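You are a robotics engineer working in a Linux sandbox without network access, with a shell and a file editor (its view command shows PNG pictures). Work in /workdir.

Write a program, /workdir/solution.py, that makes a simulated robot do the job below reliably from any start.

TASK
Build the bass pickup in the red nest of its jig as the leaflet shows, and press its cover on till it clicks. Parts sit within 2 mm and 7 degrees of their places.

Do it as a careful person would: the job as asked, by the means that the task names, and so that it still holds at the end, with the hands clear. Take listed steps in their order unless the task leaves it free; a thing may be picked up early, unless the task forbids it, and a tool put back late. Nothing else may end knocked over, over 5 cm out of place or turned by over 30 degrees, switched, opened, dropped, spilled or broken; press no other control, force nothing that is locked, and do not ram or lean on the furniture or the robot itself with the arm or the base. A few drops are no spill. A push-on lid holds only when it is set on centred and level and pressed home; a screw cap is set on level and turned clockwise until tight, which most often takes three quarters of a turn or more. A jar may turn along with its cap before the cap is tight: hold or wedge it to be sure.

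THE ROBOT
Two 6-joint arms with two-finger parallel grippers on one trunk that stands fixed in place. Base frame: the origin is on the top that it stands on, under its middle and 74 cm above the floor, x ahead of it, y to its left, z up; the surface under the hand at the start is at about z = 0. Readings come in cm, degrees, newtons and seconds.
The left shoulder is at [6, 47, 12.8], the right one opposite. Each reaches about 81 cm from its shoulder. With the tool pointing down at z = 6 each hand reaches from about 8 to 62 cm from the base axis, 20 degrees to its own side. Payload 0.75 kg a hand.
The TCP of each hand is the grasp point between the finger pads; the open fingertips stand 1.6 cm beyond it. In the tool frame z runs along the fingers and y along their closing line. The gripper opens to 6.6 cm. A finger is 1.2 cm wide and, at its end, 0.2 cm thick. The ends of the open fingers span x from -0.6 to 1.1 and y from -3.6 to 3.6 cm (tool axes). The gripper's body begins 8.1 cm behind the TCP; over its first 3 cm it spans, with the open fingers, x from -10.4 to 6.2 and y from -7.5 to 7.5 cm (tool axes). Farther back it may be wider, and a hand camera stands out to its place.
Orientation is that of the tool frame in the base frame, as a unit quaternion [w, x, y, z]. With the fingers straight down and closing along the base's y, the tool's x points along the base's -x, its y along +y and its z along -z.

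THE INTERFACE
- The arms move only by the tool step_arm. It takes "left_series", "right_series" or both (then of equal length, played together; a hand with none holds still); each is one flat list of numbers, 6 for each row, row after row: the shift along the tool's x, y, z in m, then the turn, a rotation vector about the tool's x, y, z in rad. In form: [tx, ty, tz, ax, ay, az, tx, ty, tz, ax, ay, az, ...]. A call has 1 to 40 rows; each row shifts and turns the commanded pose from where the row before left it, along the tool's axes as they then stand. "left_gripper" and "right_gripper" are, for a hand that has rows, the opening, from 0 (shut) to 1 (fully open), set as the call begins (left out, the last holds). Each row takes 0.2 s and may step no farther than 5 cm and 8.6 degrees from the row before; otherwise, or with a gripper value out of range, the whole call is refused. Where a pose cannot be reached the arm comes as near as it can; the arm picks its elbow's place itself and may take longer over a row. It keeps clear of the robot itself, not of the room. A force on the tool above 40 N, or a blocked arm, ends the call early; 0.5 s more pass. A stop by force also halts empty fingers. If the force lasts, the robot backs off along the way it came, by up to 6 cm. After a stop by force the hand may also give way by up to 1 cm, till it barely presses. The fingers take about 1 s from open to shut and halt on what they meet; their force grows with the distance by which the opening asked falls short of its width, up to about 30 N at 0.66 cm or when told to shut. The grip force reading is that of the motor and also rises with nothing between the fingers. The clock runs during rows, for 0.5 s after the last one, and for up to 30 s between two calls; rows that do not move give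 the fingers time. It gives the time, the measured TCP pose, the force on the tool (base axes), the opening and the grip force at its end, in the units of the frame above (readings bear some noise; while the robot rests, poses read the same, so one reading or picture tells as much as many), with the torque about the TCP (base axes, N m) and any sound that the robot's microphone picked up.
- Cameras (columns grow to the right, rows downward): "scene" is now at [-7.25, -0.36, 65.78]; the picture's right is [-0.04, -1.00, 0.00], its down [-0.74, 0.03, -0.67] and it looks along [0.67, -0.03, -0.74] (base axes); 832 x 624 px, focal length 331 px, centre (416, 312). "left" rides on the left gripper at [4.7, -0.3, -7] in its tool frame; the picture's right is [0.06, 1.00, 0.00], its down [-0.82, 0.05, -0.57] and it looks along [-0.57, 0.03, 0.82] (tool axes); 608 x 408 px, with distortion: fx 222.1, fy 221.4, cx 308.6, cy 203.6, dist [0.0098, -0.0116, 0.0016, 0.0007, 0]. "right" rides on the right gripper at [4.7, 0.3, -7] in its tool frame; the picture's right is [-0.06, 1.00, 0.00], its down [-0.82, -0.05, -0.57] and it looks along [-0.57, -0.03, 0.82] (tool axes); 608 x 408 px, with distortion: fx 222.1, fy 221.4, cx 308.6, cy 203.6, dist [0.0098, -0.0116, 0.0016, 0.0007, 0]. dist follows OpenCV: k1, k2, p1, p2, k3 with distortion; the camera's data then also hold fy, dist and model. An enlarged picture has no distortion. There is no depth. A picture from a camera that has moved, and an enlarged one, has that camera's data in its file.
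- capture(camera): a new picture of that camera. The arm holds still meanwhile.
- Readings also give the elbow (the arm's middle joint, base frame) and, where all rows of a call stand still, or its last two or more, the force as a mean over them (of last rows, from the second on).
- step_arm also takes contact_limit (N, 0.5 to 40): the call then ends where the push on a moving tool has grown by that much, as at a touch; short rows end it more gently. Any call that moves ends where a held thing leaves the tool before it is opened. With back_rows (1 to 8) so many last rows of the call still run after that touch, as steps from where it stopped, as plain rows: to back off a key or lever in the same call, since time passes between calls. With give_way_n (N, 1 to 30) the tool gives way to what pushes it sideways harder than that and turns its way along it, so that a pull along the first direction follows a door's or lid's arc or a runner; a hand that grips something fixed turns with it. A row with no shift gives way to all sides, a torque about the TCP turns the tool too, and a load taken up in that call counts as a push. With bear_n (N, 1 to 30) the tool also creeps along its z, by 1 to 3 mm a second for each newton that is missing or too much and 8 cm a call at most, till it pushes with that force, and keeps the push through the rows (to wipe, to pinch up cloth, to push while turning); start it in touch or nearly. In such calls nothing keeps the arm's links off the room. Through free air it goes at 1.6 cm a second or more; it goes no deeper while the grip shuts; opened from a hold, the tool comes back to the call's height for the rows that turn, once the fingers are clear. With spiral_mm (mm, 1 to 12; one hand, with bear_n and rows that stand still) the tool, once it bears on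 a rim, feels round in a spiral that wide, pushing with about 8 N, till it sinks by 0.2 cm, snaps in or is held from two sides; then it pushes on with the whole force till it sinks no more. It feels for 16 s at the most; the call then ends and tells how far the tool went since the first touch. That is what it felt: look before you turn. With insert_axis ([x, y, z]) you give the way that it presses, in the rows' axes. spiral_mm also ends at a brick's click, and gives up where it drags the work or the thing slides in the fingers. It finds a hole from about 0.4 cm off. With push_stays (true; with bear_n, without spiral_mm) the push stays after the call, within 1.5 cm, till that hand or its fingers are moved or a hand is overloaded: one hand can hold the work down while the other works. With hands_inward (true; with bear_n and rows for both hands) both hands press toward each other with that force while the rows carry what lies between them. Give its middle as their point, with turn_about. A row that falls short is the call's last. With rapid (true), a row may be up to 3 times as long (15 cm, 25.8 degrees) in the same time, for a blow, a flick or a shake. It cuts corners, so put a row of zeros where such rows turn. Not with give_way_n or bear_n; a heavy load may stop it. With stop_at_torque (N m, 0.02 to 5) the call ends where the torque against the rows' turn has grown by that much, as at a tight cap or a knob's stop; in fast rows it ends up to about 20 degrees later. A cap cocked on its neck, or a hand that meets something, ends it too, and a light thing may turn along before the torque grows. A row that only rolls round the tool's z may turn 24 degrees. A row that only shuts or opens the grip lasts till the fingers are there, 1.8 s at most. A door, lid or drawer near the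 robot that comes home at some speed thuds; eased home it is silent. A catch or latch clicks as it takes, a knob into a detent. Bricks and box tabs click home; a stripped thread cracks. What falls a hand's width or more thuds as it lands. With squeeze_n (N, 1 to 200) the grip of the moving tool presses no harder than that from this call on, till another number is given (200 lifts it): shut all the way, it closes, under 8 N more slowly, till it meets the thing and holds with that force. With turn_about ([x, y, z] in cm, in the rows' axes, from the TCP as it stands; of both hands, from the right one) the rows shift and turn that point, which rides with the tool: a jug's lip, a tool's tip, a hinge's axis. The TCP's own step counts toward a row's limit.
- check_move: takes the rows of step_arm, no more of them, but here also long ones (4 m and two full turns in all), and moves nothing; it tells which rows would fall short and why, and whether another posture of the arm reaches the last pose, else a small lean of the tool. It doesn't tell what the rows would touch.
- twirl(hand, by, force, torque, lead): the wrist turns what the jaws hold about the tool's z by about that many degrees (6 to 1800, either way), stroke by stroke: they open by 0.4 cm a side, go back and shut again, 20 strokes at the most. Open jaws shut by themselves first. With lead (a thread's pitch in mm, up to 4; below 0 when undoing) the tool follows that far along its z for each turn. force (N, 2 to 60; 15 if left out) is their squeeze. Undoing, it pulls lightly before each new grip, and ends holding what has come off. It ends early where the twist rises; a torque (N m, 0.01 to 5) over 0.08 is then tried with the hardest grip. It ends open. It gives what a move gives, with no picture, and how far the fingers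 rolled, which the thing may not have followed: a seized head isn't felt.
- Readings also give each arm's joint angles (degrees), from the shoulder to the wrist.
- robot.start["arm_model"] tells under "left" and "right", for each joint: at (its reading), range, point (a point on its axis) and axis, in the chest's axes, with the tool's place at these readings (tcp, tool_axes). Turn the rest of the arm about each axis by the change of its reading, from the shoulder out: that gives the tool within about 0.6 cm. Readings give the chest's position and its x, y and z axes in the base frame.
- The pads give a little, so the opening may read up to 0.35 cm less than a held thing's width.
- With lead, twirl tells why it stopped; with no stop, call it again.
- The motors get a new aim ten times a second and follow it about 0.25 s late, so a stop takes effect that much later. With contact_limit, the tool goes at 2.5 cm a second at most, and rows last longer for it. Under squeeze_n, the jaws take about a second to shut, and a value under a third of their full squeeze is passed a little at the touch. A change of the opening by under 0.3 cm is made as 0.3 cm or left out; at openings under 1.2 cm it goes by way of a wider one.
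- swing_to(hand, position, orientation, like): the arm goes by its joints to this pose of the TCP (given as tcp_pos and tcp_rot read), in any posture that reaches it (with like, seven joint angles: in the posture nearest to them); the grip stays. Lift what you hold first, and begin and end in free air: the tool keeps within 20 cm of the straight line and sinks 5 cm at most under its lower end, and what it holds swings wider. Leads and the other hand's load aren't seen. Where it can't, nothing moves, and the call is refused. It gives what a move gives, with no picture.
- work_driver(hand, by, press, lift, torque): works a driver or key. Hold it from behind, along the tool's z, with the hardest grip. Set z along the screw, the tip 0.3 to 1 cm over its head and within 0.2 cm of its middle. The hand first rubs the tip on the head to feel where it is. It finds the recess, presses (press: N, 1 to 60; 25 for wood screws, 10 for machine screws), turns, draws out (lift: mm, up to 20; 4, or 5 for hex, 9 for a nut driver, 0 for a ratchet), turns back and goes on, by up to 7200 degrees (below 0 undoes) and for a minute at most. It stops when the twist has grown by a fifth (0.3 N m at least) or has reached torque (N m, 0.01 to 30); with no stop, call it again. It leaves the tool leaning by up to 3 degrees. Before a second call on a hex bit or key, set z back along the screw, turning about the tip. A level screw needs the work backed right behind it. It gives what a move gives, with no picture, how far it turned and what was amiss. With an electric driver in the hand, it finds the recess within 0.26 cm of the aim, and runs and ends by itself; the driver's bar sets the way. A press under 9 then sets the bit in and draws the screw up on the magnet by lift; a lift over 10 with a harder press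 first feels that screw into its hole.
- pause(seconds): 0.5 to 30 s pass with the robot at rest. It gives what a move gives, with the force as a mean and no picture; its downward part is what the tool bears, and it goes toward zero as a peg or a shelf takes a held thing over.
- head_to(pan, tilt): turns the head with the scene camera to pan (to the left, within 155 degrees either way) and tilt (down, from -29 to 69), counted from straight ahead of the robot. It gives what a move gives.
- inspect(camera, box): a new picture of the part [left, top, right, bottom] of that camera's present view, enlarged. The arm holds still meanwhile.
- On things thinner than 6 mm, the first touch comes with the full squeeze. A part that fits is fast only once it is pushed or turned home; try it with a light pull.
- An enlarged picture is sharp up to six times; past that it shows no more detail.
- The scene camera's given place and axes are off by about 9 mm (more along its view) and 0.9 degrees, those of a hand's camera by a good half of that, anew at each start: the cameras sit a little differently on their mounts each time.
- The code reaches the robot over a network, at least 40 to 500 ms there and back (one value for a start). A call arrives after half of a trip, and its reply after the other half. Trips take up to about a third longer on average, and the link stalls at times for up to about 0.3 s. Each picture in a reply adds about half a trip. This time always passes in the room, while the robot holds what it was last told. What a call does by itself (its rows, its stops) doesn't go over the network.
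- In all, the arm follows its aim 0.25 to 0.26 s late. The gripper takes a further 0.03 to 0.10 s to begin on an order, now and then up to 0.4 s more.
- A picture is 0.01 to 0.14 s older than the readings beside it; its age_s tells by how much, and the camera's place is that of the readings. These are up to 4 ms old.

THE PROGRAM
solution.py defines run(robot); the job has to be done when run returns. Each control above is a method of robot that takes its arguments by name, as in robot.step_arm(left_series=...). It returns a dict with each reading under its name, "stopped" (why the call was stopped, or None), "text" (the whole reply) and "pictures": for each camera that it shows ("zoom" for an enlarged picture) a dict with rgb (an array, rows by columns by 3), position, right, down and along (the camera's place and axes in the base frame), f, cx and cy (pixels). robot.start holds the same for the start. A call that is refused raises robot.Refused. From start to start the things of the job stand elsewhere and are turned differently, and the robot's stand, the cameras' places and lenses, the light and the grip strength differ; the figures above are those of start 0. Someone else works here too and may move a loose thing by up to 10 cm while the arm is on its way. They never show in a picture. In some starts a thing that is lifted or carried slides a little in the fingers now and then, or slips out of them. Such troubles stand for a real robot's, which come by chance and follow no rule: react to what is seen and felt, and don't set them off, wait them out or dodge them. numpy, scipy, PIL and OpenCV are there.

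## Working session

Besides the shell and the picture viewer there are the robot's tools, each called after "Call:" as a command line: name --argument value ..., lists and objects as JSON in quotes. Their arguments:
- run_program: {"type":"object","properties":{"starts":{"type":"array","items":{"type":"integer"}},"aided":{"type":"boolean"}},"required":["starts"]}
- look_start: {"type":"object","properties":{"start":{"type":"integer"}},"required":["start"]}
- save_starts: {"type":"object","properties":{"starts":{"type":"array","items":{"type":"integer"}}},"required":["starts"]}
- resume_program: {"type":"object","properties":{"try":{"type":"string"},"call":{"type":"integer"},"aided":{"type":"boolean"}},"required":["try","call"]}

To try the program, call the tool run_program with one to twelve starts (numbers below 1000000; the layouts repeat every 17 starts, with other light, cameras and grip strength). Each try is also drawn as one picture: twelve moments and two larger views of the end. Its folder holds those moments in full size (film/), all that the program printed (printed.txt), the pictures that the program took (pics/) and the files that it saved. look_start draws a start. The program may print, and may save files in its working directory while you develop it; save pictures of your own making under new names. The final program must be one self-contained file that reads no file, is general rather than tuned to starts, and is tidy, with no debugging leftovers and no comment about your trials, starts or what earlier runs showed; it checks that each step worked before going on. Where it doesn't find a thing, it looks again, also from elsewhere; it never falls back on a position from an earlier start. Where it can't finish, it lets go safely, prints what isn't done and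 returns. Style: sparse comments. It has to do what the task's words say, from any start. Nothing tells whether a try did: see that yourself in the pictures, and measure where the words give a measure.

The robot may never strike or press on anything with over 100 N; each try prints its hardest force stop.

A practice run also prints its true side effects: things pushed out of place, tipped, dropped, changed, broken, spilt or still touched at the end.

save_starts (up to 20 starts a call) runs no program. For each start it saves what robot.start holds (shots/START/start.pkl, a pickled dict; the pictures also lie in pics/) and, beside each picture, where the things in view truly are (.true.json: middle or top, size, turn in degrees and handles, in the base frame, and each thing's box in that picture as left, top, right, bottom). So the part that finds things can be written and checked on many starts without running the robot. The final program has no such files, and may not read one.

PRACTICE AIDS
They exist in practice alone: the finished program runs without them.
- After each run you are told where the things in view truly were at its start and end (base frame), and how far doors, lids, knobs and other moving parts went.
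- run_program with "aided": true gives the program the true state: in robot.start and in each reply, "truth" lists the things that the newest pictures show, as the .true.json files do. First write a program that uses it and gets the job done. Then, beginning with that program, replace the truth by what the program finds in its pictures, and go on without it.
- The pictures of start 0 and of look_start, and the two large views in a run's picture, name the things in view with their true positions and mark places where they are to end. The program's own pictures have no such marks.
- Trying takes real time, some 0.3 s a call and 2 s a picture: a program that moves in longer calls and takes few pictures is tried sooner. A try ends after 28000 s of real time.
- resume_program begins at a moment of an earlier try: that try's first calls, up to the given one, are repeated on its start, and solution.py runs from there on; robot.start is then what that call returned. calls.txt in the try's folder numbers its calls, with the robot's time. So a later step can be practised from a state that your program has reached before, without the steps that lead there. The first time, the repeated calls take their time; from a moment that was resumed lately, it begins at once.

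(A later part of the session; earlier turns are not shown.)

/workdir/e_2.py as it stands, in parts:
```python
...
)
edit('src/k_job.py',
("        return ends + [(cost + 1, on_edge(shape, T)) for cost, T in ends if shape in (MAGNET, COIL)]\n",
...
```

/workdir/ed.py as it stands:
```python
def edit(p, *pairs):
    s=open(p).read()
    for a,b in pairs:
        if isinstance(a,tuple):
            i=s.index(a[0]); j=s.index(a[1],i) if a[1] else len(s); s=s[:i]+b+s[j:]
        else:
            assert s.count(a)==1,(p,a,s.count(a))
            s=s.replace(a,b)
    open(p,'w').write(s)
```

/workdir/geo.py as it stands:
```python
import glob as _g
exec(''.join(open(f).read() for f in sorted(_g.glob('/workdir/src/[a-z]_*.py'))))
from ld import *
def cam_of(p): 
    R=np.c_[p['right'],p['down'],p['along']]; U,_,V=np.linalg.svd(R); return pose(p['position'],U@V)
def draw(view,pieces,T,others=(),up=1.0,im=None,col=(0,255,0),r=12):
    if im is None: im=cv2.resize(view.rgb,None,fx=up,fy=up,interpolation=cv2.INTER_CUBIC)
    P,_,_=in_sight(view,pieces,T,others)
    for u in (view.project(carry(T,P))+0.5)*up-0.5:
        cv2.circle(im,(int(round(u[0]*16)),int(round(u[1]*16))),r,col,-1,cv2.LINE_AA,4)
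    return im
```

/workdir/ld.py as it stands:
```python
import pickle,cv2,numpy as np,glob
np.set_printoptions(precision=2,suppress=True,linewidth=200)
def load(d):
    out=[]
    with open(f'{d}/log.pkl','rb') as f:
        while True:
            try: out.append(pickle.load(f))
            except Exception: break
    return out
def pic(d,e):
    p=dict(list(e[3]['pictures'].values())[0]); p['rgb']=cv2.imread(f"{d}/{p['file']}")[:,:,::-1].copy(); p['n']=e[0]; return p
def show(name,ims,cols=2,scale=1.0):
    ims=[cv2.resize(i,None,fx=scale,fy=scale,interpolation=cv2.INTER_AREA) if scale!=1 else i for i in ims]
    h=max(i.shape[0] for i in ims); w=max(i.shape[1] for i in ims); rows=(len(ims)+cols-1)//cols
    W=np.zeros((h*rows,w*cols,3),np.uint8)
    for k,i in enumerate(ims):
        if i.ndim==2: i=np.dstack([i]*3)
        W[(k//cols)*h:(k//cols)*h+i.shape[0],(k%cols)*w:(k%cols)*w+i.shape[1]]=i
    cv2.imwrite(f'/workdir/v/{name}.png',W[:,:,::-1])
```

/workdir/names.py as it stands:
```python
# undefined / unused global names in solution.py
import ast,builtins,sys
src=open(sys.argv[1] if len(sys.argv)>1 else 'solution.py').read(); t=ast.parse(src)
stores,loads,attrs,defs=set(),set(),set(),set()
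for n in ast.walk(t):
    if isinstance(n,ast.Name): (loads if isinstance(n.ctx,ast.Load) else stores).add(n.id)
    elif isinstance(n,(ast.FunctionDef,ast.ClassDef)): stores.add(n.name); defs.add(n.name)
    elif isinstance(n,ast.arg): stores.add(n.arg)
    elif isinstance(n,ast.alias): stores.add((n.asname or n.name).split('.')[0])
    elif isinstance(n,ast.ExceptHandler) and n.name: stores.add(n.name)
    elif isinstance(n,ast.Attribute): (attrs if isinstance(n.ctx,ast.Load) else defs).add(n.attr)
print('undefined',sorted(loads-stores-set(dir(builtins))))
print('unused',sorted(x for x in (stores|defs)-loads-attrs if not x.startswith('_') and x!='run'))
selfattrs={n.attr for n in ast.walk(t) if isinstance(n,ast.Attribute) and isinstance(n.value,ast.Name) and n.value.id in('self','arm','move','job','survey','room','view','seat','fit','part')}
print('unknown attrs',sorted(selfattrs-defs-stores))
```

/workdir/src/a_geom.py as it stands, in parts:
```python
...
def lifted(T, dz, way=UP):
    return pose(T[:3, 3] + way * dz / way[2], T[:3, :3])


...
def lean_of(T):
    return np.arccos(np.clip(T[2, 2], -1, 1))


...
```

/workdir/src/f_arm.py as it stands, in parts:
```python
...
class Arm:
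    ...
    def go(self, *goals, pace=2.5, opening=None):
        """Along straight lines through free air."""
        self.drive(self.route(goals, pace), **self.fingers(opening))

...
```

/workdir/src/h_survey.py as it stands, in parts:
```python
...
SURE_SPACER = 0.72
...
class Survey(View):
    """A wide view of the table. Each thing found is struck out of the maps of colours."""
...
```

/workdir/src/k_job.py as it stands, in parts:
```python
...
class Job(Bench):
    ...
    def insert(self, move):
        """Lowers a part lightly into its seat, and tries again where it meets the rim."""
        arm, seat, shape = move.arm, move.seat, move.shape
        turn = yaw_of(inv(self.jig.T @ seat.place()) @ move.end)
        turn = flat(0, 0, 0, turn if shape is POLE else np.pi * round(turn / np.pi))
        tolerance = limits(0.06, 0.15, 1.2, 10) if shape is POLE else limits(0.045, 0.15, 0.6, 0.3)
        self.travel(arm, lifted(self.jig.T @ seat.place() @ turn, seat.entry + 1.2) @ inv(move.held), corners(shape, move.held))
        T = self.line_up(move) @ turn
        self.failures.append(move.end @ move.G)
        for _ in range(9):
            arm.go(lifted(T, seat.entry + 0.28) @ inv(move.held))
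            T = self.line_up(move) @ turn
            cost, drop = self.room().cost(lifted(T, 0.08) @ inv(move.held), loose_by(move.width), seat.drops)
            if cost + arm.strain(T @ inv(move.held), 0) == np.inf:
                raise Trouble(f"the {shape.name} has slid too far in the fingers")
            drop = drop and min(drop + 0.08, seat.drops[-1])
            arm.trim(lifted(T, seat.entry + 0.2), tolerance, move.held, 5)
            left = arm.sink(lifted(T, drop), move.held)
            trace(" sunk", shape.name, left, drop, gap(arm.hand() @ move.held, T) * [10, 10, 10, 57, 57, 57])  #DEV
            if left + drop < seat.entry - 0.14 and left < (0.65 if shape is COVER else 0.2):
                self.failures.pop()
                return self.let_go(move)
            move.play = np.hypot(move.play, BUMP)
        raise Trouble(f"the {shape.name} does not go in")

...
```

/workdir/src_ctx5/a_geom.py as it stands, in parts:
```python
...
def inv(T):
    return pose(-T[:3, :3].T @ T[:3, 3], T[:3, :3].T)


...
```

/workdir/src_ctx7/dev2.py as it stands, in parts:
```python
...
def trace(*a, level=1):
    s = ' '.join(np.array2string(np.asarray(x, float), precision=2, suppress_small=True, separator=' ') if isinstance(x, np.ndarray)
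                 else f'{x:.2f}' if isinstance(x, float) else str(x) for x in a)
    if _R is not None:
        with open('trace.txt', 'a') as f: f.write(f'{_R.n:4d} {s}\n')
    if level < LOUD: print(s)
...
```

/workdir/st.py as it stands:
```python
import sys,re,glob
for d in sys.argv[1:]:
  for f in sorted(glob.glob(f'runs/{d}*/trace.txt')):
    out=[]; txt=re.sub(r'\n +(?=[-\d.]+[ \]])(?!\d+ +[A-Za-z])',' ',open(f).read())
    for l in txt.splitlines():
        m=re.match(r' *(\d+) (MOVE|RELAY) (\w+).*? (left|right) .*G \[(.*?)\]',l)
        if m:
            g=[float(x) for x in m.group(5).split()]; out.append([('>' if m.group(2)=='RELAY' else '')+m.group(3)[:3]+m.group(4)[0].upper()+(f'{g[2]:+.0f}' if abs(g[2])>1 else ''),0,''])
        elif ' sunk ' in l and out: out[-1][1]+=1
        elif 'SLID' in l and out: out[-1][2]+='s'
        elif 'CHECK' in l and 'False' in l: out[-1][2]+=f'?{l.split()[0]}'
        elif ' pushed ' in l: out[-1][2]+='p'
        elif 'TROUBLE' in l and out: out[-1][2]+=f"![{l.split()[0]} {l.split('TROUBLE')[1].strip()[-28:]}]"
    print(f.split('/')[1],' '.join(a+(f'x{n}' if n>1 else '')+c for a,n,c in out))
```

```bash
cd /workdir; python3 - <<'E'
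import glob,re,collections,numpy as np
S=collections.defaultdict(list)
for f in sorted(glob.glob('runs/02[01]*/trace.txt')+glob.glob('runs/01[78]*/trace.txt')):
    last=None
    for l in open(f):
        m=re.match(r' *(\d+) +sunk (\w+).*? (-?\d\.\d\d) (\d\.\d\d) ',l)
        if m:
            if last: S[last[0]].append((last[1],'r'))
            last=(m.group(2),float(m.group(3)))
        elif last and ('CHECK' in l or 'touch at' in l or 'TROUBLE' in l):
            S[last[0]].append((last[1],'!' if 'False' in l else 't' if 'TROUBLE' in l else '')); last=None
for s,v in S.items():
    v.sort(); print(s,len(v),' '.join(f"{x:.2f}{r}"[1:] for x,r in v if x>0.075 or r))
E
```

```text
base 32 .08 .10 .12 .13 .16 .19! .19! .20r .25r .29r .31r .34r .35r .35r .36r .40r
magnet 23 .14 .15 .15 .16r .25r .28r .30r
spacer 47 .12 .14! .15 .19r .23r .24r .24r .26r .33r .34r .42r .43r
coil 38 .08 .08 .08 .08 .09 .11 .11 .11 .18 .22r .42r
pole 171 .08 .09 .10 .10 .10 .12 .13 .15 .15 .16 .17 .19 .20 .23r .24r .31r .45r .84r .86r .94r .95r .01r .02r .04r .05r .07r .08r .10r .10r .10r .11r .15r .16r .23r .24r .28r .29r .32r .33r .43r .45r
cover 16 .10 .18 .20 .21 .21 .22 .24 .24 .25 .26 .26 .27 .27 .28 .32 .34
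```

```bash
cd /workdir; python3 - <<'E'
from ed import edit
edit('src/k_job.py',("        for _ in range(9):\n            arm.go(lifted(T, seat.entry + 0.28)","        for attempt in range(10):\n            arm.go(lifted(T, seat.entry + 0.28)"),
("if left + drop < seat.entry - 0.14 and","if left + drop < seat.entry - max(0.2 - 0.015 * attempt, 0.14) and"))
E
python3 build.py; python3 names.py
```

```text
2183 lines
undefined []
unused []
unknown attrs []
```

Call:
run_program --starts '[21,13,157,120,201,209,212,214]' --aided true

```text
start 21: the program ran to its end; ended at 1052 s after 547 calls; force stops 0; side effects: none; picture: runs/026_start21/film.png
truly, at the start (base frame, cm): pickup base plate middle [23.5, 19.0, 1.0], turned -1.0 degrees; bar magnet middle [14.2, 16.5, 0.5], turned -84.0 degrees; maple spacer middle [36.3, -16.6, 0.5], turned 82.0 degrees; wound coil middle [41.6, 14.4, 0.6], turned -66.0 degrees; maple spacer middle [37.9, 23.4, 0.5], turned 23.0 degrees; wound coil middle [36.7, 44.8, 0.6], turned -31.0 degrees; pole piece middle [47.9, -9.5, 1.1], turned 43.0 degrees; pole piece middle [28.6, 37.0, 1.1], turned 11.0 degrees; pole piece middle [21.3, 0.2, 1.1], turned -127.0 degrees; pole piece middle [18.2, -12.6, 1.1], turned 77.0 degrees; pole piece middle [26.5, -19.9, 1.1], turned -119.0 degrees; pole piece middle [42.4, -20.1, 1.1], turned -140.0 degrees; pole piece middle [31.6, 7.3, 1.9], turned 170.0 degrees; pole piece middle [38.1, -3.1, 1.1], turned -130.0 degrees; pickup cover middle [18.7, 5.5, 1.2], turned -180.0 degrees; end block middle [41.9, -26.0, 3.3], turned -10.0 degrees
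truly, at the end (base frame, cm): pickup base plate middle [33.9, 13.0, 2.4], turned -90.0 degrees; maple spacer middle [35.9, 13.0, 2.2], turned -90.0 degrees; wound coil middle [35.2, 12.9, 3.2], turned -90.0 degrees; maple spacer middle [31.9, 12.9, 2.1], turned -90.0 degrees; wound coil middle [32.8, 13.0, 3.2], turned -90.0 degrees; pole piece middle [32.7, 12.0, 3.1], turned 40.0 degrees; pole piece middle [35.2, 10.1, 3.1], turned -27.0 degrees; pole piece middle [35.2, 12.0, 3.1], turned -126.0 degrees; pole piece middle [32.7, 10.1, 3.1], turned 150.0 degrees; pole piece middle [32.7, 15.8, 3.0], turned 128.0 degrees; pole piece middle [32.7, 13.9, 3.0], turned -57.0 degrees; pole piece middle [35.1, 13.9, 3.1], turned -141.0 degrees; pole piece middle [35.2, 15.8, 3.0], turned -14.0 degrees; pickup cover middle [33.9, 13.0, 2.9], turned 91.0 degrees; lower cross brace middle [34.9, -40.0, 0.8], turned 0.0 degrees; transverse bar middle [30.4, -35.7, 0.8], turned 0.0 degrees
The pickup is built, and its cover has clicked home.
calls 548 real 1116s cpu 45s

start 13: the program ran to its end; ended at 1003 s after 498 calls; force stops 0; side effects: none; picture: runs/026_start13/film.png
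truly, at the start (base frame, cm): pickup base plate middle [6.9, 10.0, 1.0], turned -23.0 degrees; bar magnet middle [39.2, -11.9, 0.5], turned -101.0 degrees; maple spacer middle [16.3, -10.8, 0.5], turned -26.0 degrees; wound coil middle [35.0, 25.1, 0.6], turned 81.0 degrees; maple spacer middle [44.7, -5.4, 0.5], turned -178.0 degrees; wound coil middle [40.1, 5.4, 0.6], turned 91.0 degrees; pole piece middle [41.0, 17.8, 1.1], turned -164.0 degrees; pole piece middle [44.3, -13.5, 1.1], turned -87.0 degrees; pole piece middle [23.3, -1.5, 1.1], turned -110.0 degrees; pole piece middle [25.5, -6.1, 1.1], turned 165.0 degrees; pole piece middle [33.4, 14.4, 1.1], turned 128.0 degrees; pole piece middle [44.0, -0.6, 1.1], turned 169.0 degrees; pole piece middle [33.0, -15.3, 1.1], turned 18.0 degrees; pole piece middle [35.6, -9.7, 1.1], turned -125.0 degrees; pickup cover middle [6.5, -19.2, 1.2], turned 159.0 degrees; leaflet middle [59.4, -2.1, 13.3], turned -92.0 degrees
truly, at the end (base frame, cm): bar magnet middle [33.9, 3.1, 2.1], turned 90.0 degrees; maple spacer middle [31.9, 3.0, 2.1], turned -90.0 degrees; wound coil middle [35.1, 3.0, 3.1], turned 90.0 degrees; maple spacer middle [35.9, 3.0, 2.1], turned -90.0 degrees; wound coil middle [32.8, 3.1, 3.1], turned 90.0 degrees; pole piece middle [35.1, 0.2, 3.0], turned 19.0 degrees; pole piece middle [32.8, 5.9, 3.0], turned 44.0 degrees; pole piece middle [35.1, 4.0, 3.0], turned 141.0 degrees; pole piece middle [35.1, 5.9, 3.0], turned -88.0 degrees; pole piece middle [35.1, 2.1, 3.0], turned 171.0 degrees; pole piece middle [32.8, 4.0, 3.0], turned 75.0 degrees; pole piece middle [32.7, 2.1, 3.0], turned -67.0 degrees; pole piece middle [32.7, 0.2, 3.0], turned -171.0 degrees; pickup cover middle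 [33.9, 3.0, 2.8], turned 90.0 degrees; transverse bar middle [30.4, -45.7, 0.8], turned 0.0 degrees; flat brace middle [27.9, -41.0, 1.1], turned 0.0 degrees
The pickup is built, and its cover has clicked home.
calls 499 real 1003s cpu 37s

start 157: the program ran to its end; ended at 1216 s after 582 calls; force stops 0; side effects: none; picture: runs/026_start157/film.png
truly, at the start (base frame, cm): pickup base plate middle [23.5, 19.0, 1.0], turned -1.0 degrees; bar magnet middle [14.2, 16.5, 0.5], turned -84.0 degrees; maple spacer middle [36.3, -16.6, 0.5], turned 82.0 degrees; wound coil middle [41.6, 14.4, 0.6], turned -66.0 degrees; maple spacer middle [38.0, 23.4, 0.5], turned 23.0 degrees; wound coil middle [36.7, 44.8, 0.6], turned -31.0 degrees; pole piece middle [47.9, -9.5, 1.1], turned 43.0 degrees; pole piece middle [28.6, 37.0, 1.1], turned 11.0 degrees; pole piece middle [21.3, 0.2, 1.1], turned -127.0 degrees; pole piece middle [18.2, -12.6, 1.1], turned 77.0 degrees; pole piece middle [26.4, -19.9, 1.1], turned -119.0 degrees; pole piece middle [42.4, -20.2, 1.1], turned -140.0 degrees; pole piece middle [31.6, 7.2, 1.9], turned 170.0 degrees; pole piece middle [38.1, -3.1, 1.1], turned -130.0 degrees; pickup cover middle [18.7, 5.5, 1.2], turned -180.0 degrees; leaflet middle [58.9, 21.1, 13.3], turned -92.0 degrees
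truly, at the end (base frame, cm): pickup base plate middle [33.9, 13.0, 2.3], turned -90.0 degrees; maple spacer middle [35.9, 13.0, 2.1], turned -90.0 degrees; wound coil middle [32.7, 12.9, 3.1], turned -90.0 degrees; maple spacer middle [31.9, 13.0, 2.1], turned -90.0 degrees; wound coil middle [35.2, 13.0, 3.1], turned -90.0 degrees; pole piece middle [32.7, 15.8, 3.0], turned 137.0 degrees; pole piece middle [35.1, 12.0, 3.0], turned -63.0 degrees; pole piece middle [35.1, 15.8, 3.0], turned -142.0 degrees; pole piece middle [32.7, 13.9, 3.0], turned 102.0 degrees; pole piece middle [32.7, 12.0, 3.0], turned -13.0 degrees; pole piece middle [35.1, 10.1, 3.0], turned 69.0 degrees; pole piece middle [32.8, 10.1, 3.0], turned -80.0 degrees; pickup cover middle [33.9, 13.0, 2.8], turned 90.0 degrees; lower cross brace middle [34.9, -40.0, 0.8], turned 0.0 degrees; transverse bar middle [30.4, -35.7, 0.8], turned 0.0 degrees; flat brace middle [27.9, -31.0, 1.1], turned 0.0 degrees
TROUBLE the magnet is not where it was
The pickup is built, and its cover has clicked home.
calls 583 real 1234s cpu 53s

start 120: the program ran to its end; ended at 1025 s after 493 calls; force stops 0; side effects: none; picture: runs/026_start120/film.png
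truly, at the start (base frame, cm): pickup base plate middle [39.4, 7.3, 1.8], turned 140.0 degrees; bar magnet middle [37.4, 12.7, 0.5], turned 142.0 degrees; maple spacer middle [36.6, -26.0, 0.5], turned -18.0 degrees; wound coil middle [8.4, 0.7, 0.6], turned -80.0 degrees; maple spacer middle [14.4, -9.5, 0.5], turned -34.0 degrees; wound coil middle [34.0, 25.9, 0.6], turned 65.0 degrees; pole piece middle [22.4, 4.2, 1.1], turned -27.0 degrees; pole piece middle [23.5, -10.5, 1.1], turned 57.0 degrees; pole piece middle [16.2, -15.6, 1.1], turned -89.0 degrees; pole piece middle [15.2, -0.4, 1.1], turned 10.0 degrees; pole piece middle [45.3, -3.4, 1.1], turned 73.0 degrees; pole piece middle [29.6, -34.5, 1.1], turned 98.0 degrees; pole piece middle [48.0, -21.6, 1.1], turned -85.0 degrees; pole piece middle [30.2, -13.0, 1.1], turned -99.0 degrees; pickup cover middle [45.7, -14.2, 1.2], turned -90.0 degrees; leaflet middle [60.8, 0.5, 13.3], turned -92.0 degrees
truly, at the end (base frame, cm): pickup base plate middle [33.9, -2.0, 2.4], turned 90.0 degrees; bar magnet middle [33.9, -1.9, 2.1], turned -90.0 degrees; maple spacer middle [31.9, -2.0, 2.1], turned 90.0 degrees; wound coil middle [32.7, -1.9, 3.2], turned -90.0 degrees; wound coil middle [35.2, -2.0, 3.2], turned -90.0 degrees; pole piece middle [35.1, 0.9, 3.1], turned 66.0 degrees; pole piece middle [35.1, -2.9, 3.1], turned 120.0 degrees; pole piece middle [35.1, -4.8, 3.1], turned -21.0 degrees; pole piece middle [32.7, -4.8, 3.0], turned -14.0 degrees; pole piece middle [32.7, 0.9, 3.0], turned 93.0 degrees; pole piece middle [35.1, -1.0, 3.1], turned 35.0 degrees; pole piece middle [32.7, -1.0, 3.0], turned 52.0 degrees; pole piece middle [32.8, -2.9, 3.0], turned -119.0 degrees; pickup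 cover middle [33.9, -2.0, 2.9], turned -91.0 degrees; flat brace middle [27.9, -46.0, 1.1], turned 0.0 degrees; transverse bar middle [30.4, -50.7, 0.8], turned 0.0 degrees
The pickup is built, and its cover has clicked home.
calls 494 real 1026s cpu 41s

start 201: the program ran to its end; ended at 1142 s after 521 calls; force stops 0; side effects: none; picture: runs/026_start201/film.png
truly, at the start (base frame, cm): pickup base plate middle [41.5, -1.2, 1.4], turned -71.0 degrees; bar magnet middle [26.7, 6.3, 0.5], turned -109.0 degrees; maple spacer middle [29.6, -29.4, 0.5], turned 41.0 degrees; wound coil middle [40.0, 14.0, 0.6], turned -165.0 degrees; maple spacer middle [43.0, -14.4, 0.5], turned -48.0 degrees; wound coil middle [33.6, 30.6, 0.6], turned -99.0 degrees; pole piece middle [29.0, 24.1, 1.1], turned 88.0 degrees; pole piece middle [29.1, -5.7, 1.1], turned 167.0 degrees; pole piece middle [10.7, -20.5, 1.1], turned -150.0 degrees; pole piece middle [12.5, -8.0, 1.1], turned 154.0 degrees; pole piece middle [16.4, 0.1, 1.1], turned 36.0 degrees; pole piece middle [23.7, 13.3, 1.1], turned 16.0 degrees; pole piece middle [20.0, 7.3, 1.1], turned -3.0 degrees; pole piece middle [33.1, -10.2, 1.1], turned -140.0 degrees; pickup cover middle [53.0, -22.5, 1.2], turned 165.0 degrees; leaflet middle [58.8, 5.1, 13.3], turned -86.0 degrees
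truly, at the end (base frame, cm): pickup base plate middle [33.9, 3.0, 2.4], turned -90.0 degrees; bar magnet middle [34.0, 3.0, 2.1], turned -90.0 degrees; wound coil middle [32.7, 3.0, 3.2], turned 90.0 degrees; maple spacer middle [32.0, 3.0, 2.1], turned -90.0 degrees; wound coil middle [35.1, 3.0, 3.2], turned 90.0 degrees; pole piece middle [35.1, 0.1, 3.1], turned 175.0 degrees; pole piece middle [32.8, 3.9, 3.0], turned 168.0 degrees; pole piece middle [32.7, 2.0, 3.0], turned -116.0 degrees; pole piece middle [35.1, 5.9, 3.1], turned -10.0 degrees; pole piece middle [35.1, 2.0, 3.1], turned 87.0 degrees; pole piece middle [35.1, 3.9, 3.1], turned -48.0 degrees; pole piece middle [32.7, 0.1, 3.0], turned 39.0 degrees; pickup cover middle [33.9, 3.0, 2.9], turned -90.0 degrees; transverse bar middle [30.4, -45.7, 0.8], turned 0.0 degrees; flat brace middle [27.9, -41.0, 1.1], turned 0.0 degrees; lower cross brace middle [34.9, -50.0, 0.8], turned 0.0 degrees
TROUBLE the spacer is not where it was
TROUBLE the spacer is not in its place
TROUBLE stopped in row 5 (left hand): the held thing left the tool; the commanded pose is now the measured one
The pickup is built, and its cover has clicked home.
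calls 522 real 1140s cpu 66s

start 209: the program ran to its end; ended at 1372 s after 707 calls; force stops 0; side effects: none; picture: runs/026_start209/film.png
truly, at the start (base frame, cm): pickup base plate middle [19.0, 29.8, 1.0], turned -34.0 degrees; bar magnet middle [19.5, 13.7, 0.5], turned -146.0 degrees; maple spacer middle [28.0, -30.4, 0.5], turned -87.0 degrees; wound coil middle [35.3, 20.0, 0.6], turned 174.0 degrees; maple spacer middle [16.5, -13.6, 0.5], turned -5.0 degrees; wound coil middle [32.1, 27.7, 0.6], turned -45.0 degrees; pole piece middle [14.4, 1.3, 1.1], turned -140.0 degrees; pole piece middle [45.7, -6.0, 1.1], turned 175.0 degrees; pole piece middle [22.1, -6.5, 1.1], turned -116.0 degrees; pole piece middle [26.1, 2.2, 1.1], turned -125.0 degrees; pole piece middle [43.0, 8.2, 1.1], turned 28.0 degrees; pole piece middle [18.0, -7.2, 1.1], turned 47.0 degrees; pole piece middle [41.7, 14.2, 1.1], turned 40.0 degrees; pole piece middle [28.0, 6.5, 0.5], turned 90.0 degrees; pickup cover middle [14.7, -28.5, 1.2], turned 51.0 degrees; leaflet middle [61.5, 1.0, 13.3], turned -87.0 degrees
truly, at the end (base frame, cm): pickup base plate middle [33.9, 3.0, 2.3], turned -90.0 degrees; bar magnet middle [33.9, 3.0, 2.1], turned 90.0 degrees; wound coil middle [32.7, 3.1, 3.1], turned 90.0 degrees; wound coil middle [35.0, 3.0, 3.1], turned -90.0 degrees; pole piece middle [35.0, 5.8, 3.0], turned -168.0 degrees; pole piece middle [32.7, 4.0, 3.0], turned -92.0 degrees; pole piece middle [32.7, 0.2, 3.0], turned -120.0 degrees; pole piece middle [35.1, 2.1, 3.0], turned -35.0 degrees; pole piece middle [35.1, 0.2, 3.0], turned 1.0 degrees; pole piece middle [32.7, 2.1, 3.0], turned 168.0 degrees; pole piece middle [35.1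, 4.0, 3.0], turned -29.0 degrees; pole piece middle [32.7, 5.9, 3.0], turned 38.0 degrees; pickup cover middle [33.9, 3.0, 2.8], turned -90.0 degrees; transverse bar middle [30.4, -45.7, 0.8], turned 0.0 degrees; flat brace middle [27.9, -41.0, 1.1], turned 0.0 degrees; lower cross brace middle [34.9, -50.0, 0.8], turned 0.0 degrees
TROUBLE the magnet does not go in
TROUBLE the fingers do not get down beside the pole piece
The pickup is built, and its cover has clicked home.
calls 708 real 1373s cpu 61s

start 212: the program ran to its end; ended at 1305 s after 581 calls; force stops 1, the hardest at 40 N; side effects: none; picture: runs/026_start212/film.png
truly, at the start (base frame, cm): pickup base plate middle [18.1, 19.8, 1.0], turned 172.0 degrees; bar magnet middle [19.1, 42.2, 0.5], turned 69.0 degrees; maple spacer middle [43.4, 30.0, 0.5], turned -73.0 degrees; wound coil middle [15.8, 2.8, 0.6], turned 75.0 degrees; maple spacer middle [39.4, 20.3, 0.5], turned -18.0 degrees; wound coil middle [33.7, 41.4, 0.6], turned -147.0 degrees; pole piece middle [34.0, 23.2, 1.1], turned -59.0 degrees; pole piece middle [37.5, -15.4, 1.1], turned 22.0 degrees; pole piece middle [33.0, -3.4, 1.1], turned -153.0 degrees; pole piece middle [56.5, -14.1, 1.1], turned -7.0 degrees; pole piece middle [19.1, 10.8, 1.1], turned 135.0 degrees; pole piece middle [44.5, -4.7, 1.1], turned 20.0 degrees; pole piece middle [26.2, 10.2, 1.1], turned -113.0 degrees; pole piece middle [40.4, 4.0, 1.1], turned -112.0 degrees; pickup cover middle [13.6, -10.0, 1.2], turned 135.0 degrees; end block middle [41.9, -26.0, 3.3], turned -10.0 degrees
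truly, at the end (base frame, cm): pickup base plate middle [33.9, 13.0, 2.3], turned 90.0 degrees; bar magnet middle [33.9, 13.0, 2.1], turned -90.0 degrees; maple spacer middle [31.9, 13.0, 2.1], turned -90.0 degrees; wound coil middle [32.7, 13.0, 3.1], turned 90.0 degrees; maple spacer middle [35.9, 13.0, 2.1], turned -90.0 degrees; wound coil middle [35.1, 13.0, 3.1], turned 90.0 degrees; pole piece middle [35.1, 10.1, 3.0], turned 149.0 degrees; pole piece middle [32.7, 13.9, 3.0], turned 108.0 degrees; pole piece middle [32.7, 10.1, 3.0], turned 51.0 degrees; pole piece middle [32.7, 15.8, 3.0], turned 13.0 degrees; pole piece middle [35.1, 13.9, 3.0], turned 37.0 degrees; pole piece middle [32.7, 12.0, 3.0], turned -64.0 degrees; pole piece middle [35.1, 12.0, 3.0], turned 180.0 degrees; pole piece middle [35.1, 15.8, 3.0], turned -17.0 degrees; pickup cover middle [33.9, 13.0, 2.8], turned -90.0 degrees; lower cross brace middle [34.9, -40.0, 0.8], turned 0.0 degrees
TROUBLE something lies on the free spot
TROUBLE something lies on the free spot
TROUBLE something lies on the free spot
TROUBLE something lies on the free spot
TROUBLE something lies on the free spot
TROUBLE stopped in row 4 (left hand): the force on the tool passed its limit at 40 N (the readings are from after the stop); the commanded pose is now the measured one
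The pickup is built, and its cover has clicked home.
calls 582 real 1289s cpu 56s

start 214: the program ran to its end; ended at 1050 s after 509 calls; force stops 0; side effects: none; picture: runs/026_start214/film.png
truly, at the start (base frame, cm): pickup base plate middle [12.7, 15.4, 1.0], turned -85.0 degrees; bar magnet middle [23.7, -1.0, 0.5], turned 92.0 degrees; maple spacer middle [39.7, -13.6, 0.5], turned -107.0 degrees; wound coil middle [21.2, -11.6, 0.6], turned -83.0 degrees; maple spacer middle [8.4, -11.2, 0.5], turned 147.0 degrees; wound coil middle [41.3, 8.1, 0.6], turned -95.0 degrees; pole piece middle [46.9, 9.1, 1.1], turned -102.0 degrees; pole piece middle [41.5, -12.4, 0.5], turned 73.0 degrees; pole piece middle [28.7, -31.7, 1.1], turned -180.0 degrees; pole piece middle [46.3, -5.7, 1.1], turned 25.0 degrees; pole piece middle [36.0, 8.2, 1.1], turned -44.0 degrees; pole piece middle [18.2, 6.3, 1.1], turned 160.0 degrees; pickup cover middle [36.7, -28.0, 1.2], turned -56.0 degrees; end block middle [41.9, -41.0, 3.3], turned -10.0 degrees; short finger brace middle [33.4, -41.5, 0.6], turned 0.0 degrees; long finger brace middle [24.4, -41.5, 0.6], turned 0.0 degrees
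truly, at the end (base frame, cm): bar magnet middle [33.9, -2.1, 2.1], turned 90.0 degrees; maple spacer middle [31.9, -2.0, 2.1], turned -90.0 degrees; wound coil middle [35.1, -2.0, 3.1], turned 90.0 degrees; wound coil middle [32.7, -2.0, 3.1], turned -90.0 degrees; pole piece middle [35.1, 0.8, 3.0], turned 141.0 degrees; pole piece middle [32.7, 0.8, 3.0], turned -11.0 degrees; pole piece middle [32.7, -4.9, 3.0], turned 116.0 degrees; pole piece middle [35.1, -3.0, 3.0], turned 179.0 degrees; pole piece middle [32.7, -1.1, 3.0], turned -15.0 degrees; pole piece middle [35.1, -1.1, 3.0], turned 65.0 degrees; pole piece middle [35.1, -4.9, 3.0], turned 43.0 degrees; pickup cover middle [33.9, -2.0, 2.8], turned -90.0 degrees; flat brace middle [27.9, -46.0, 1.1], turned 0.0 degrees; transverse bar middle [30.4, -50.7, 0.8], turned 0.0 degrees; long finger brace middle [24.4, -41.5, 0.6], turned 0.0 degrees; lower cross brace middle [34.9, -55.0, 0.8], turned 0.0 degrees
The pickup is built, and its cover has clicked home.
calls 510 real 1018s cpu 41s
```

```bash
cd /workdir; python3 st.py 026 | cut -c1-420; grep -n -E "RELAY|TROUBLE|set down|in hand|gripped|at grasp" runs/026_start212/trace.txt | head -30 | cut -c1-210
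```

```text
026_start120 basL+8 magL-8 spaR spaRx3 coiL-8 coiR-25 polR polR polR polL-8 polR polR polR-8 polR-8 covRpp
026_start13 basLx3 magR-8 spaR-8 spaR-8 coiL coiL polL-8 polL polL polL polR polR-8s polL-16 polR-16 covR-8p
026_start157 >polL basL magL![91 e magnet is not where it was] magL spaL >spaR spaL coiL coiL polLx3 polLx2 polL polL-16x2 polL-16 polR-35 polR-35x2 >polR polL covLp
026_start201 basR-8s magLx2 spaR![121 e spacer is not where it was] spaR spaR-8?179![179 e spacer is not in its place] coiL![201 pose is now the measured one] coiL coiL polL-8x2 polL polL polL polR polL polL-8 polR-16 covR-16p
026_start209 basL magLx10![181 the magnet does not go in]?194 magL spaR-8s spaR-16 coiL coiLx2 polL-8 polL polL![423 t down beside the pole piece] polL polL polL polL polR-16 >polL-45 polL covR-8p
026_start21 >polL basLx2 magL spaL >spaR spaL coiL coiL polL polL polLx7 polL-16 polL-16 polR-35 polR-35 >polR polL covLp
026_start212 basL >magL-35s![89 ething lies on the free spot]![95 ething lies on the free spot]![101 ething lies on the free spot]![107 ething lies on the free spot]![113 ething lies on the free spot]![117 pose is now the measured one] magLx3 spaL spaL coiL coiL polL polL polL polL polL-8 polL-25 polR-35 >polR-16 polLx2 covLp
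026_start214 basL-8 magR spaR spaR coiR coiL-8 polR polR polL-8 polL polR polR-8 polL-8 >polR+55s polR-8 covRp
39:  56  at grasp [ 0.31 -0.14 -0.5  -0.41  0.05 -0.14]
40:  57  gripped 4.70 29.00 [ 0.23 -0.29  0.39 -0.54 -0.03 -0.17]
42:  60   in hand 0.88 458 [ 0.28 -0.07 -0.29  0.08 -0.05 -0.26] | 0.88 457 [ 0.27 -0.32 -0.21]  TRUE pickup base plate [0.04, -0.06, -0.02] tilt 0
44:  62   in hand 0.88 458 [ 0.29 -0.06 -0.31  0.12 -0.05 -0.26] | 0.88 458 [ 0.28 -0.34 -0.22]  TRUE pickup base plate [0.09, -0.04, 0.01] tilt 0
56:  71 RELAY magnet left 8.76 [19.  42.2  0. ] [15. 24.] G [ -1.9   0.7 -34.8   0. ] 4.38
65:  80  at grasp [ 0.77 -0.24  0.41  0.18  0.05 -0.03]
66:  81  gripped 1.15 22.50 [ 1.69 -1.36  0.43  0.08  0.    0.42]
68:  85   in hand 0.30 111 [-6.14  0.45 -7.27  0.78 18.91  0.42] | 0.86 124 [-6.47 -8.24 20.08] SLID TRUE bar magnet [0.22, 0.27, -0.34] tilt 24
72:  89  set down 0.96
73:  89 TROUBLE something lies on the free spot
75:  92   in hand 0.84 125 [-0.24 -0.01 -0.39  0.02  0.89 -0.  ] | 0.90 128 [ 1.04 -2.41  5.97]  TRUE bar magnet [0.34, 0.3, -0.21] tilt 5
78:  95  set down 1.22
79:  95 TROUBLE something lies on the free spot
81:  98   in hand 0.84 124 [-0.35 -0.04 -0.37 -0.01  1.09 -0.04] | 0.91 128 [ 0.91 -2.46  6.2 ]  TRUE bar magnet [0.32, 0.29, -0.14] tilt 4
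84: 101  set down 1.36
85: 101 TROUBLE something lies on the free spot
87: 104   in hand 0.84 124 [-0.48 -0.06 -0.36 -0.04  1.27 -0.04] | 0.90 128 [ 0.77 -2.52  6.45]  TRUE bar magnet [0.29, 0.39, -0.14] tilt 4
90: 107  set down 1.39
91: 107 TROUBLE something lies on the free spot
93: 110   in hand 0.85 125 [-0.63 -0.07 -0.38 -0.11  1.44 -0.08] | 0.90 127 [ 0.6  -2.66  6.65]  TRUE bar magnet [0.34, 0.38, -0.15] tilt 4
96: 113  set down 1.33
97: 113 TROUBLE something lies on the free spot
99: 116   in hand 0.86 125 [-0.75 -0.09 -0.37 -0.12  1.61 -0.1 ] | 0.90 127 [ 0.47 -2.7   6.86]  TRUE bar magnet [0.32, 0.32, -0.14] tilt 5
100: 117 TROUBLE stopped in row 4 (left hand): the force on the tool passed its limit at 40 N (the readings are from after the stop); the commanded pose is now the measured one
102: 121   in hand 0.83 125 [-0.86 -0.09 -0.35 -0.11  1.78 -0.07] | 0.91 127 [ 0.38 -2.68  7.1 ]  TRUE bar magnet [0.32, 0.39, -0.13] tilt 4
105: 124  set down 1.45
124: 145  at grasp [ 0.52 -0.65  0.16  0.47  0.66  0.01]
125: 146  gripped 1.10 24.30 [ 0.03 -0.75  0.25  0.49  0.61  0.  ]
127: 149   in hand 0.93 109 [ 0.55  0.05 -0.1   0.   -0.17  0.21] | 0.93 108 [ 0.73  0.24 -0.81]  TRUE bar magnet [0.08, 0.0, 0.04] tilt 1
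130: 151   in hand 0.88 109 [ 0.55  0.06 -0.09  0.01 -0.16  0.23] | 0.88 108 [ 0.76  0.3  -0.83]  TRUE bar magnet [0.07, -0.07, -0.04] tilt 1
```

```bash
cd /workdir; sed -n '56,78p;100,123p' runs/026_start212/trace.txt | cut -c1-200; cat q1.py; python3 q1.py 026_start212 80 90 | cut -c1-220
```

```text
  71 RELAY magnet left 8.76 [19.  42.2  0. ] [15. 24.] G [ -1.9   0.7 -34.8   0. ] 4.38
  71  travel 1.34 3 9.50
  73  sight magnet 0.92 142 1.89 [ 0.05 -0.12 -0.77 -0.19  0.18 -0.25]
  73  sight magnet 0.93 144 0.30 [-0.17 -0.17 -1.28 -0.94  1.63 -0.2 ]
  75  sight magnet 0.92 140 0.49 [-0.24  0.08 -0.11 -0.05 -0.31  0.  ]
  76   trim 1 [-0.49  0.19  0.18  0.03 -0.28  0.09]
  77   sink 0.70 0.73 [ 0.15 -0.07]
  78   sink 0.25 0.29 [ 0.18 -0.05]
  80   trim 2 [-0.77  0.24 -0.41 -0.18 -0.05  0.03]
  80  at grasp [ 0.77 -0.24  0.41  0.18  0.05 -0.03]
  81  gripped 1.15 22.50 [ 1.69 -1.36  0.43  0.08  0.    0.42]
  82  travel 6.62 5 9.50
  85   in hand 0.30 111 [-6.14  0.45 -7.27  0.78 18.91  0.42] | 0.86 124 [-6.47 -8.24 20.08] SLID TRUE bar magnet [0.22, 0.27, -0.34] tilt 24
  87   sink 0.35 0.10 [ 0.04 -0.88]
  88   sink 0.35 0.05 [ 0.34 -1.24]
  89   sink 0.35 -0.00 [ 0.89 -1.7 ]
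  89  set down 0.96
  89 TROUBLE something lies on the free spot
  90  travel 0.63 3 6.30
  92   in hand 0.84 125 [-0.24 -0.01 -0.39  0.02  0.89 -0.  ] | 0.90 128 [ 1.04 -2.41  5.97]  TRUE bar magnet [0.34, 0.3, -0.21] tilt 5
  94   sink 0.35 -0.01 [ 0.47 -2.17]
  95   sink 0.35 -0.00 [ 0.31 -2.12]
  95  set down 1.22
 117 TROUBLE stopped in row 4 (left hand): the force on the tool passed its limit at 40 N (the readings are from after the stop); the commanded pose is now the measured one
 119  travel 0.63 3 6.30
 121   in hand 0.83 125 [-0.86 -0.09 -0.35 -0.11  1.78 -0.07] | 0.91 127 [ 0.38 -2.68  7.1 ]  TRUE bar magnet [0.32, 0.39, -0.13] tilt 4
 123   sink 0.35 0.01 [ 0.41 -1.41]
 124   sink 0.35 0.00 [ 0.31 -1.41]
 124  set down 1.45
 134 found rack 1 of 1 [27.6 -6.5 -0.   0.9]
 134 found cover 1 of 1 [ 13.4 -10.    0.    0.9]
 134 found coil 2 of 2 [33.7 41.5 -0.1  0.9] [15.7  2.8 -0.   0.9]
 134 found rest 1 of 1 [25.3 29.5 -0.1  0.6]
 134 found magnet 1 of 1 [15.2 24.1 -0.   0.7]
 134 found spacer 2 of 2 [43.5 30.1 -0.1  0.8] [39.4 20.4 -0.1  0.8]
 134 found pole piece 8 of 8 [40.3  4.1  0.   0.8] [ 37.4 -15.4   0.    0.8] [ 56.4 -14.1   0.    0.8] [44.4 -4.7  0.   0.7] [32.9 -3.4 -0.   0.7] [33.9 23.2  0.   0.7] [26.1 10.2  0.   0.7] [18.9 10.
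 134 MOVE magnet left 0.07 [15.2 24.1 -0. ] [33.9 13. ] G [0.  0.4 0.  0. ] 2.19
 134  travel 0.63 3 21.87
 136  sight magnet 0.82 152 8.21 [ 0.3  -1.3  -0.21 -0.72  0.61  0.32]
 136  sight magnet 0.84 140 0.11 [ 0.03 -0.52  1.19  0.45 -0.42  0.55]
 138  sight magnet 0.78 150 2.28 [-0.03  0.28  0.63  0.36 -0.27  0.18]
 139   trim 1 [-0.45  0.47  0.89  0.21 -0.42  0.07]
 140   sink 0.70 0.70 [ 1.25 -0.17]
 141   sink 0.23 0.16 [0.7 0.3]
 142   sink 0.06 0.00 [-0.14 -0.13]
 143   sink 0.12 0.20 [ 0.23 -0.39]
 145   trim 2 [-0.52  0.65 -0.16 -0.47 -0.66 -0.01]
from ld import *
import sys
L=load(sys.argv[1])
lo,hi=int(sys.argv[2]),int(sys.argv[3])
for e in L:
    if lo<=e[0]<=hi:
        if e[1]=='note':
            if e[2]=='drive': print('   drive goal',np.degrees(e[3]['goal']),'end',np.degrees(e[3]['end']))
        else:
            print(e[0],e[1],{k:(len(v)//6 if 'series' in k else v) for k,v in e[2].items()})
            if e[1]!='inspect': print('     ',e[3]['text'][:int(sys.argv[4]) if len(sys.argv)>4 else 700].replace('\n',' | '))Traceback (most recent call last):
  File "/workdir/q1.py", line 3, in <module>
    L=load(sys.argv[1])
  File "/workdir/ld.py", line 5, in load
    with open(f'{d}/log.pkl','rb') as f:
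         ~~~~^^^^^^^^^^^^^^^^^^^^^
FileNotFoundError: [Errno 2] No such file or directory: '026_start212/log.pkl'
```

```bash
cd /workdir; cat vf.py | head -30; python3 vf.py 026_start212 75 85 92 98 2>&1 | tail -3
```

```text
import sys
from geo import *
SH={x.name:x for x in list(globals().values()) if isinstance(x,Shape)}
d=sys.argv[1]; want=[int(a) for a in sys.argv[2:] if a.isdigit()]; L=load(d); ims=[]; im=None
for e in L:
    if e[1]=='inspect': last=e
    if e[1]=='note' and e[0] in want:
        if e[2]=='look':
            v=View(pic(d,last),e[3]['camera']); v.free=~v.blot([carry(e[3]['hand'],P) for P in finger_hulls(e[3]['width'])],4); im=cv2.resize(v.rgb,None,fx=1.3,fy=1.3,interpolation=cv2.INTER_CUBIC); ims.append(im); cv2.putText(im,str(e[0]),(5,20),0,.7,(255,255,0),2)
        if e[2]=='fit' and 'raw' not in sys.argv:
            v.camera=e[3]['camera']; draw(v,[(SH[e[3]['shape']],HERE)],e[3]['T'],[(SH[n],U) for n,U in e[3]['others']],1.3,im,(0,255,0) if e[3]['shape']!='jig' else (0,0,255))
show('a',ims,2)
    with open(f'{d}/log.pkl','rb') as f:
         ~~~~^^^^^^^^^^^^^^^^^^^^^
FileNotFoundError: [Errno 2] No such file or directory: '026_start212/log.pkl'
```

View /workdir/v/a.png

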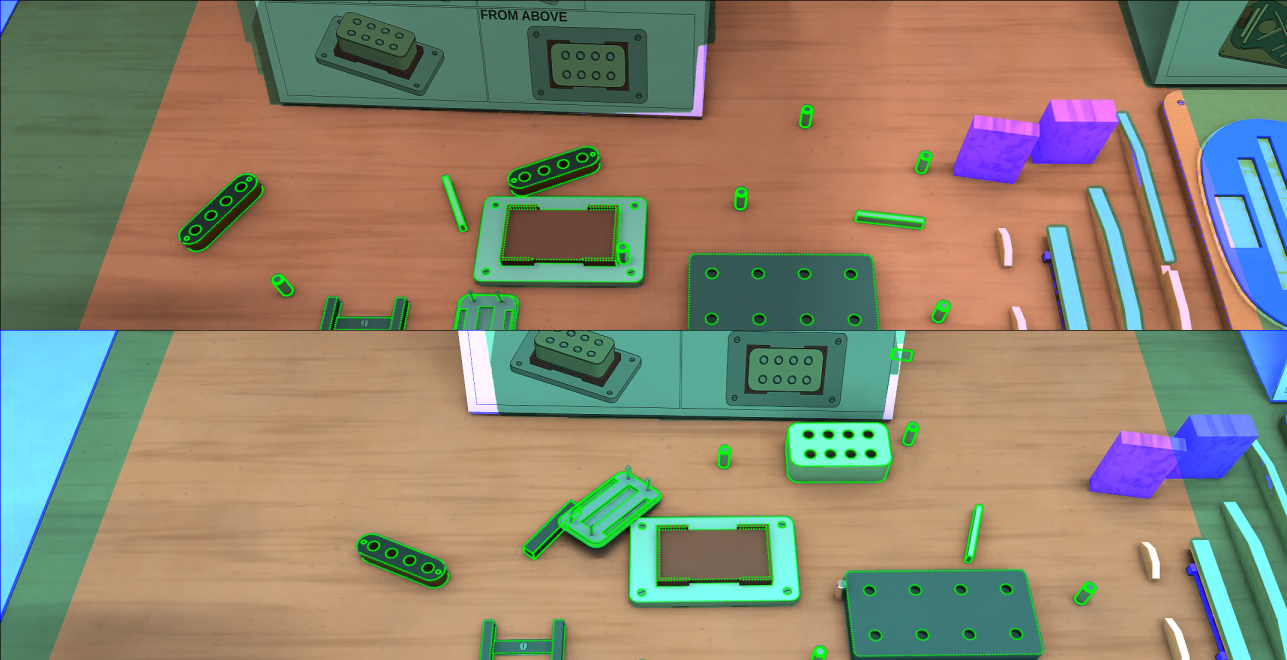

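```bash
cd /workdir; python3 vf.py runs/026_start212 85 92 2>&1 | tail -3; python3 - <<'E'
from geo import *
L=load('runs/026_start212')
for e in L:
    if e[1]=='note' and e[2]=='look' and 80<e[0]<125: H=e[3]['hand']; print(e[0],H[:3,3].round(2),'lean',round(np.degrees(lean_of(H))),np.degrees(e[3]['q']).round(0))
    if e[1]=='note' and e[2]=='fit' and 80<e[0]<125: T=e[3]['T']; print('     part',T[:3,3].round(2),'lean',round(np.degrees(lean_of(T))),'fingertip in part',(inv(T)@H)[:3,3].round(2))
    if e[1]=='step_arm' and 84<e[0]<91: print('  ',e[0],e[3]['left_tcp_pos'],e[3]['left_ft_force'])
E
```

```text
85 [13.99 22.34  3.31] lean 35 [-87.  25. 106.  18.  80.  23.]
     part [14.92 24.03  1.52] lean 20 fingertip in part [-2.42 -0.    1.02]
   85 [13.05, 20.62, 2.73] [1.0, 4.7, 8.4]
   86 [13.01, 20.58, 2.65] [0.9, 5.2, 8.1]
   87 [13.04, 20.55, 2.61] [1.9, 1.9, 9.6]
   88 [13.08, 20.51, 2.61] [2.3, 6.9, 10.1]
   89 [13.07, 20.48, 3.41] [0.1, -2.7, -1.3]
   90 [12.94, 20.64, 3.81] [-0.1, -0.8, -1.4]
92 [13.77 21.96  3.19] lean 54 [-92.  38.  97.  23.  94.  18.]
     part [14.96 24.01  2.14] lean 2 fingertip in part [-2.4  -0.    0.98]
98 [13.8  22.06  3.39] lean 55 [-92.  38.  97.  23.  95.  18.]
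     part [14.98 24.12  2.38] lean 1 fingertip in part [-2.39 -0.    0.97]
104 [13.73 21.97  3.4 ] lean 55 [-92.  39.  96.  23.  96.  18.]
     part [14.92 24.03  2.38] lean 1 fingertip in part [-2.39 -0.    0.98]
110 [13.77 21.89  3.3 ] lean 55 [-92.  39.  96.  23.  96.  18.]
     part [14.97 23.94  2.27] lean 1 fingertip in part [-2.39 -0.    1.  ]
116 [13.8  22.04  3.41] lean 55 [-92.  39.  96.  23.  96.  18.]
     part [14.99 24.1   2.36] lean 1 fingertip in part [-2.39 -0.    1.  ]
121 [13.81 22.07  3.38] lean 56 [-92.  39.  96.  23.  96.  17.]
     part [14.99 24.13  2.34] lean 1 fingertip in part [-2.39 -0.    1.  ]
```

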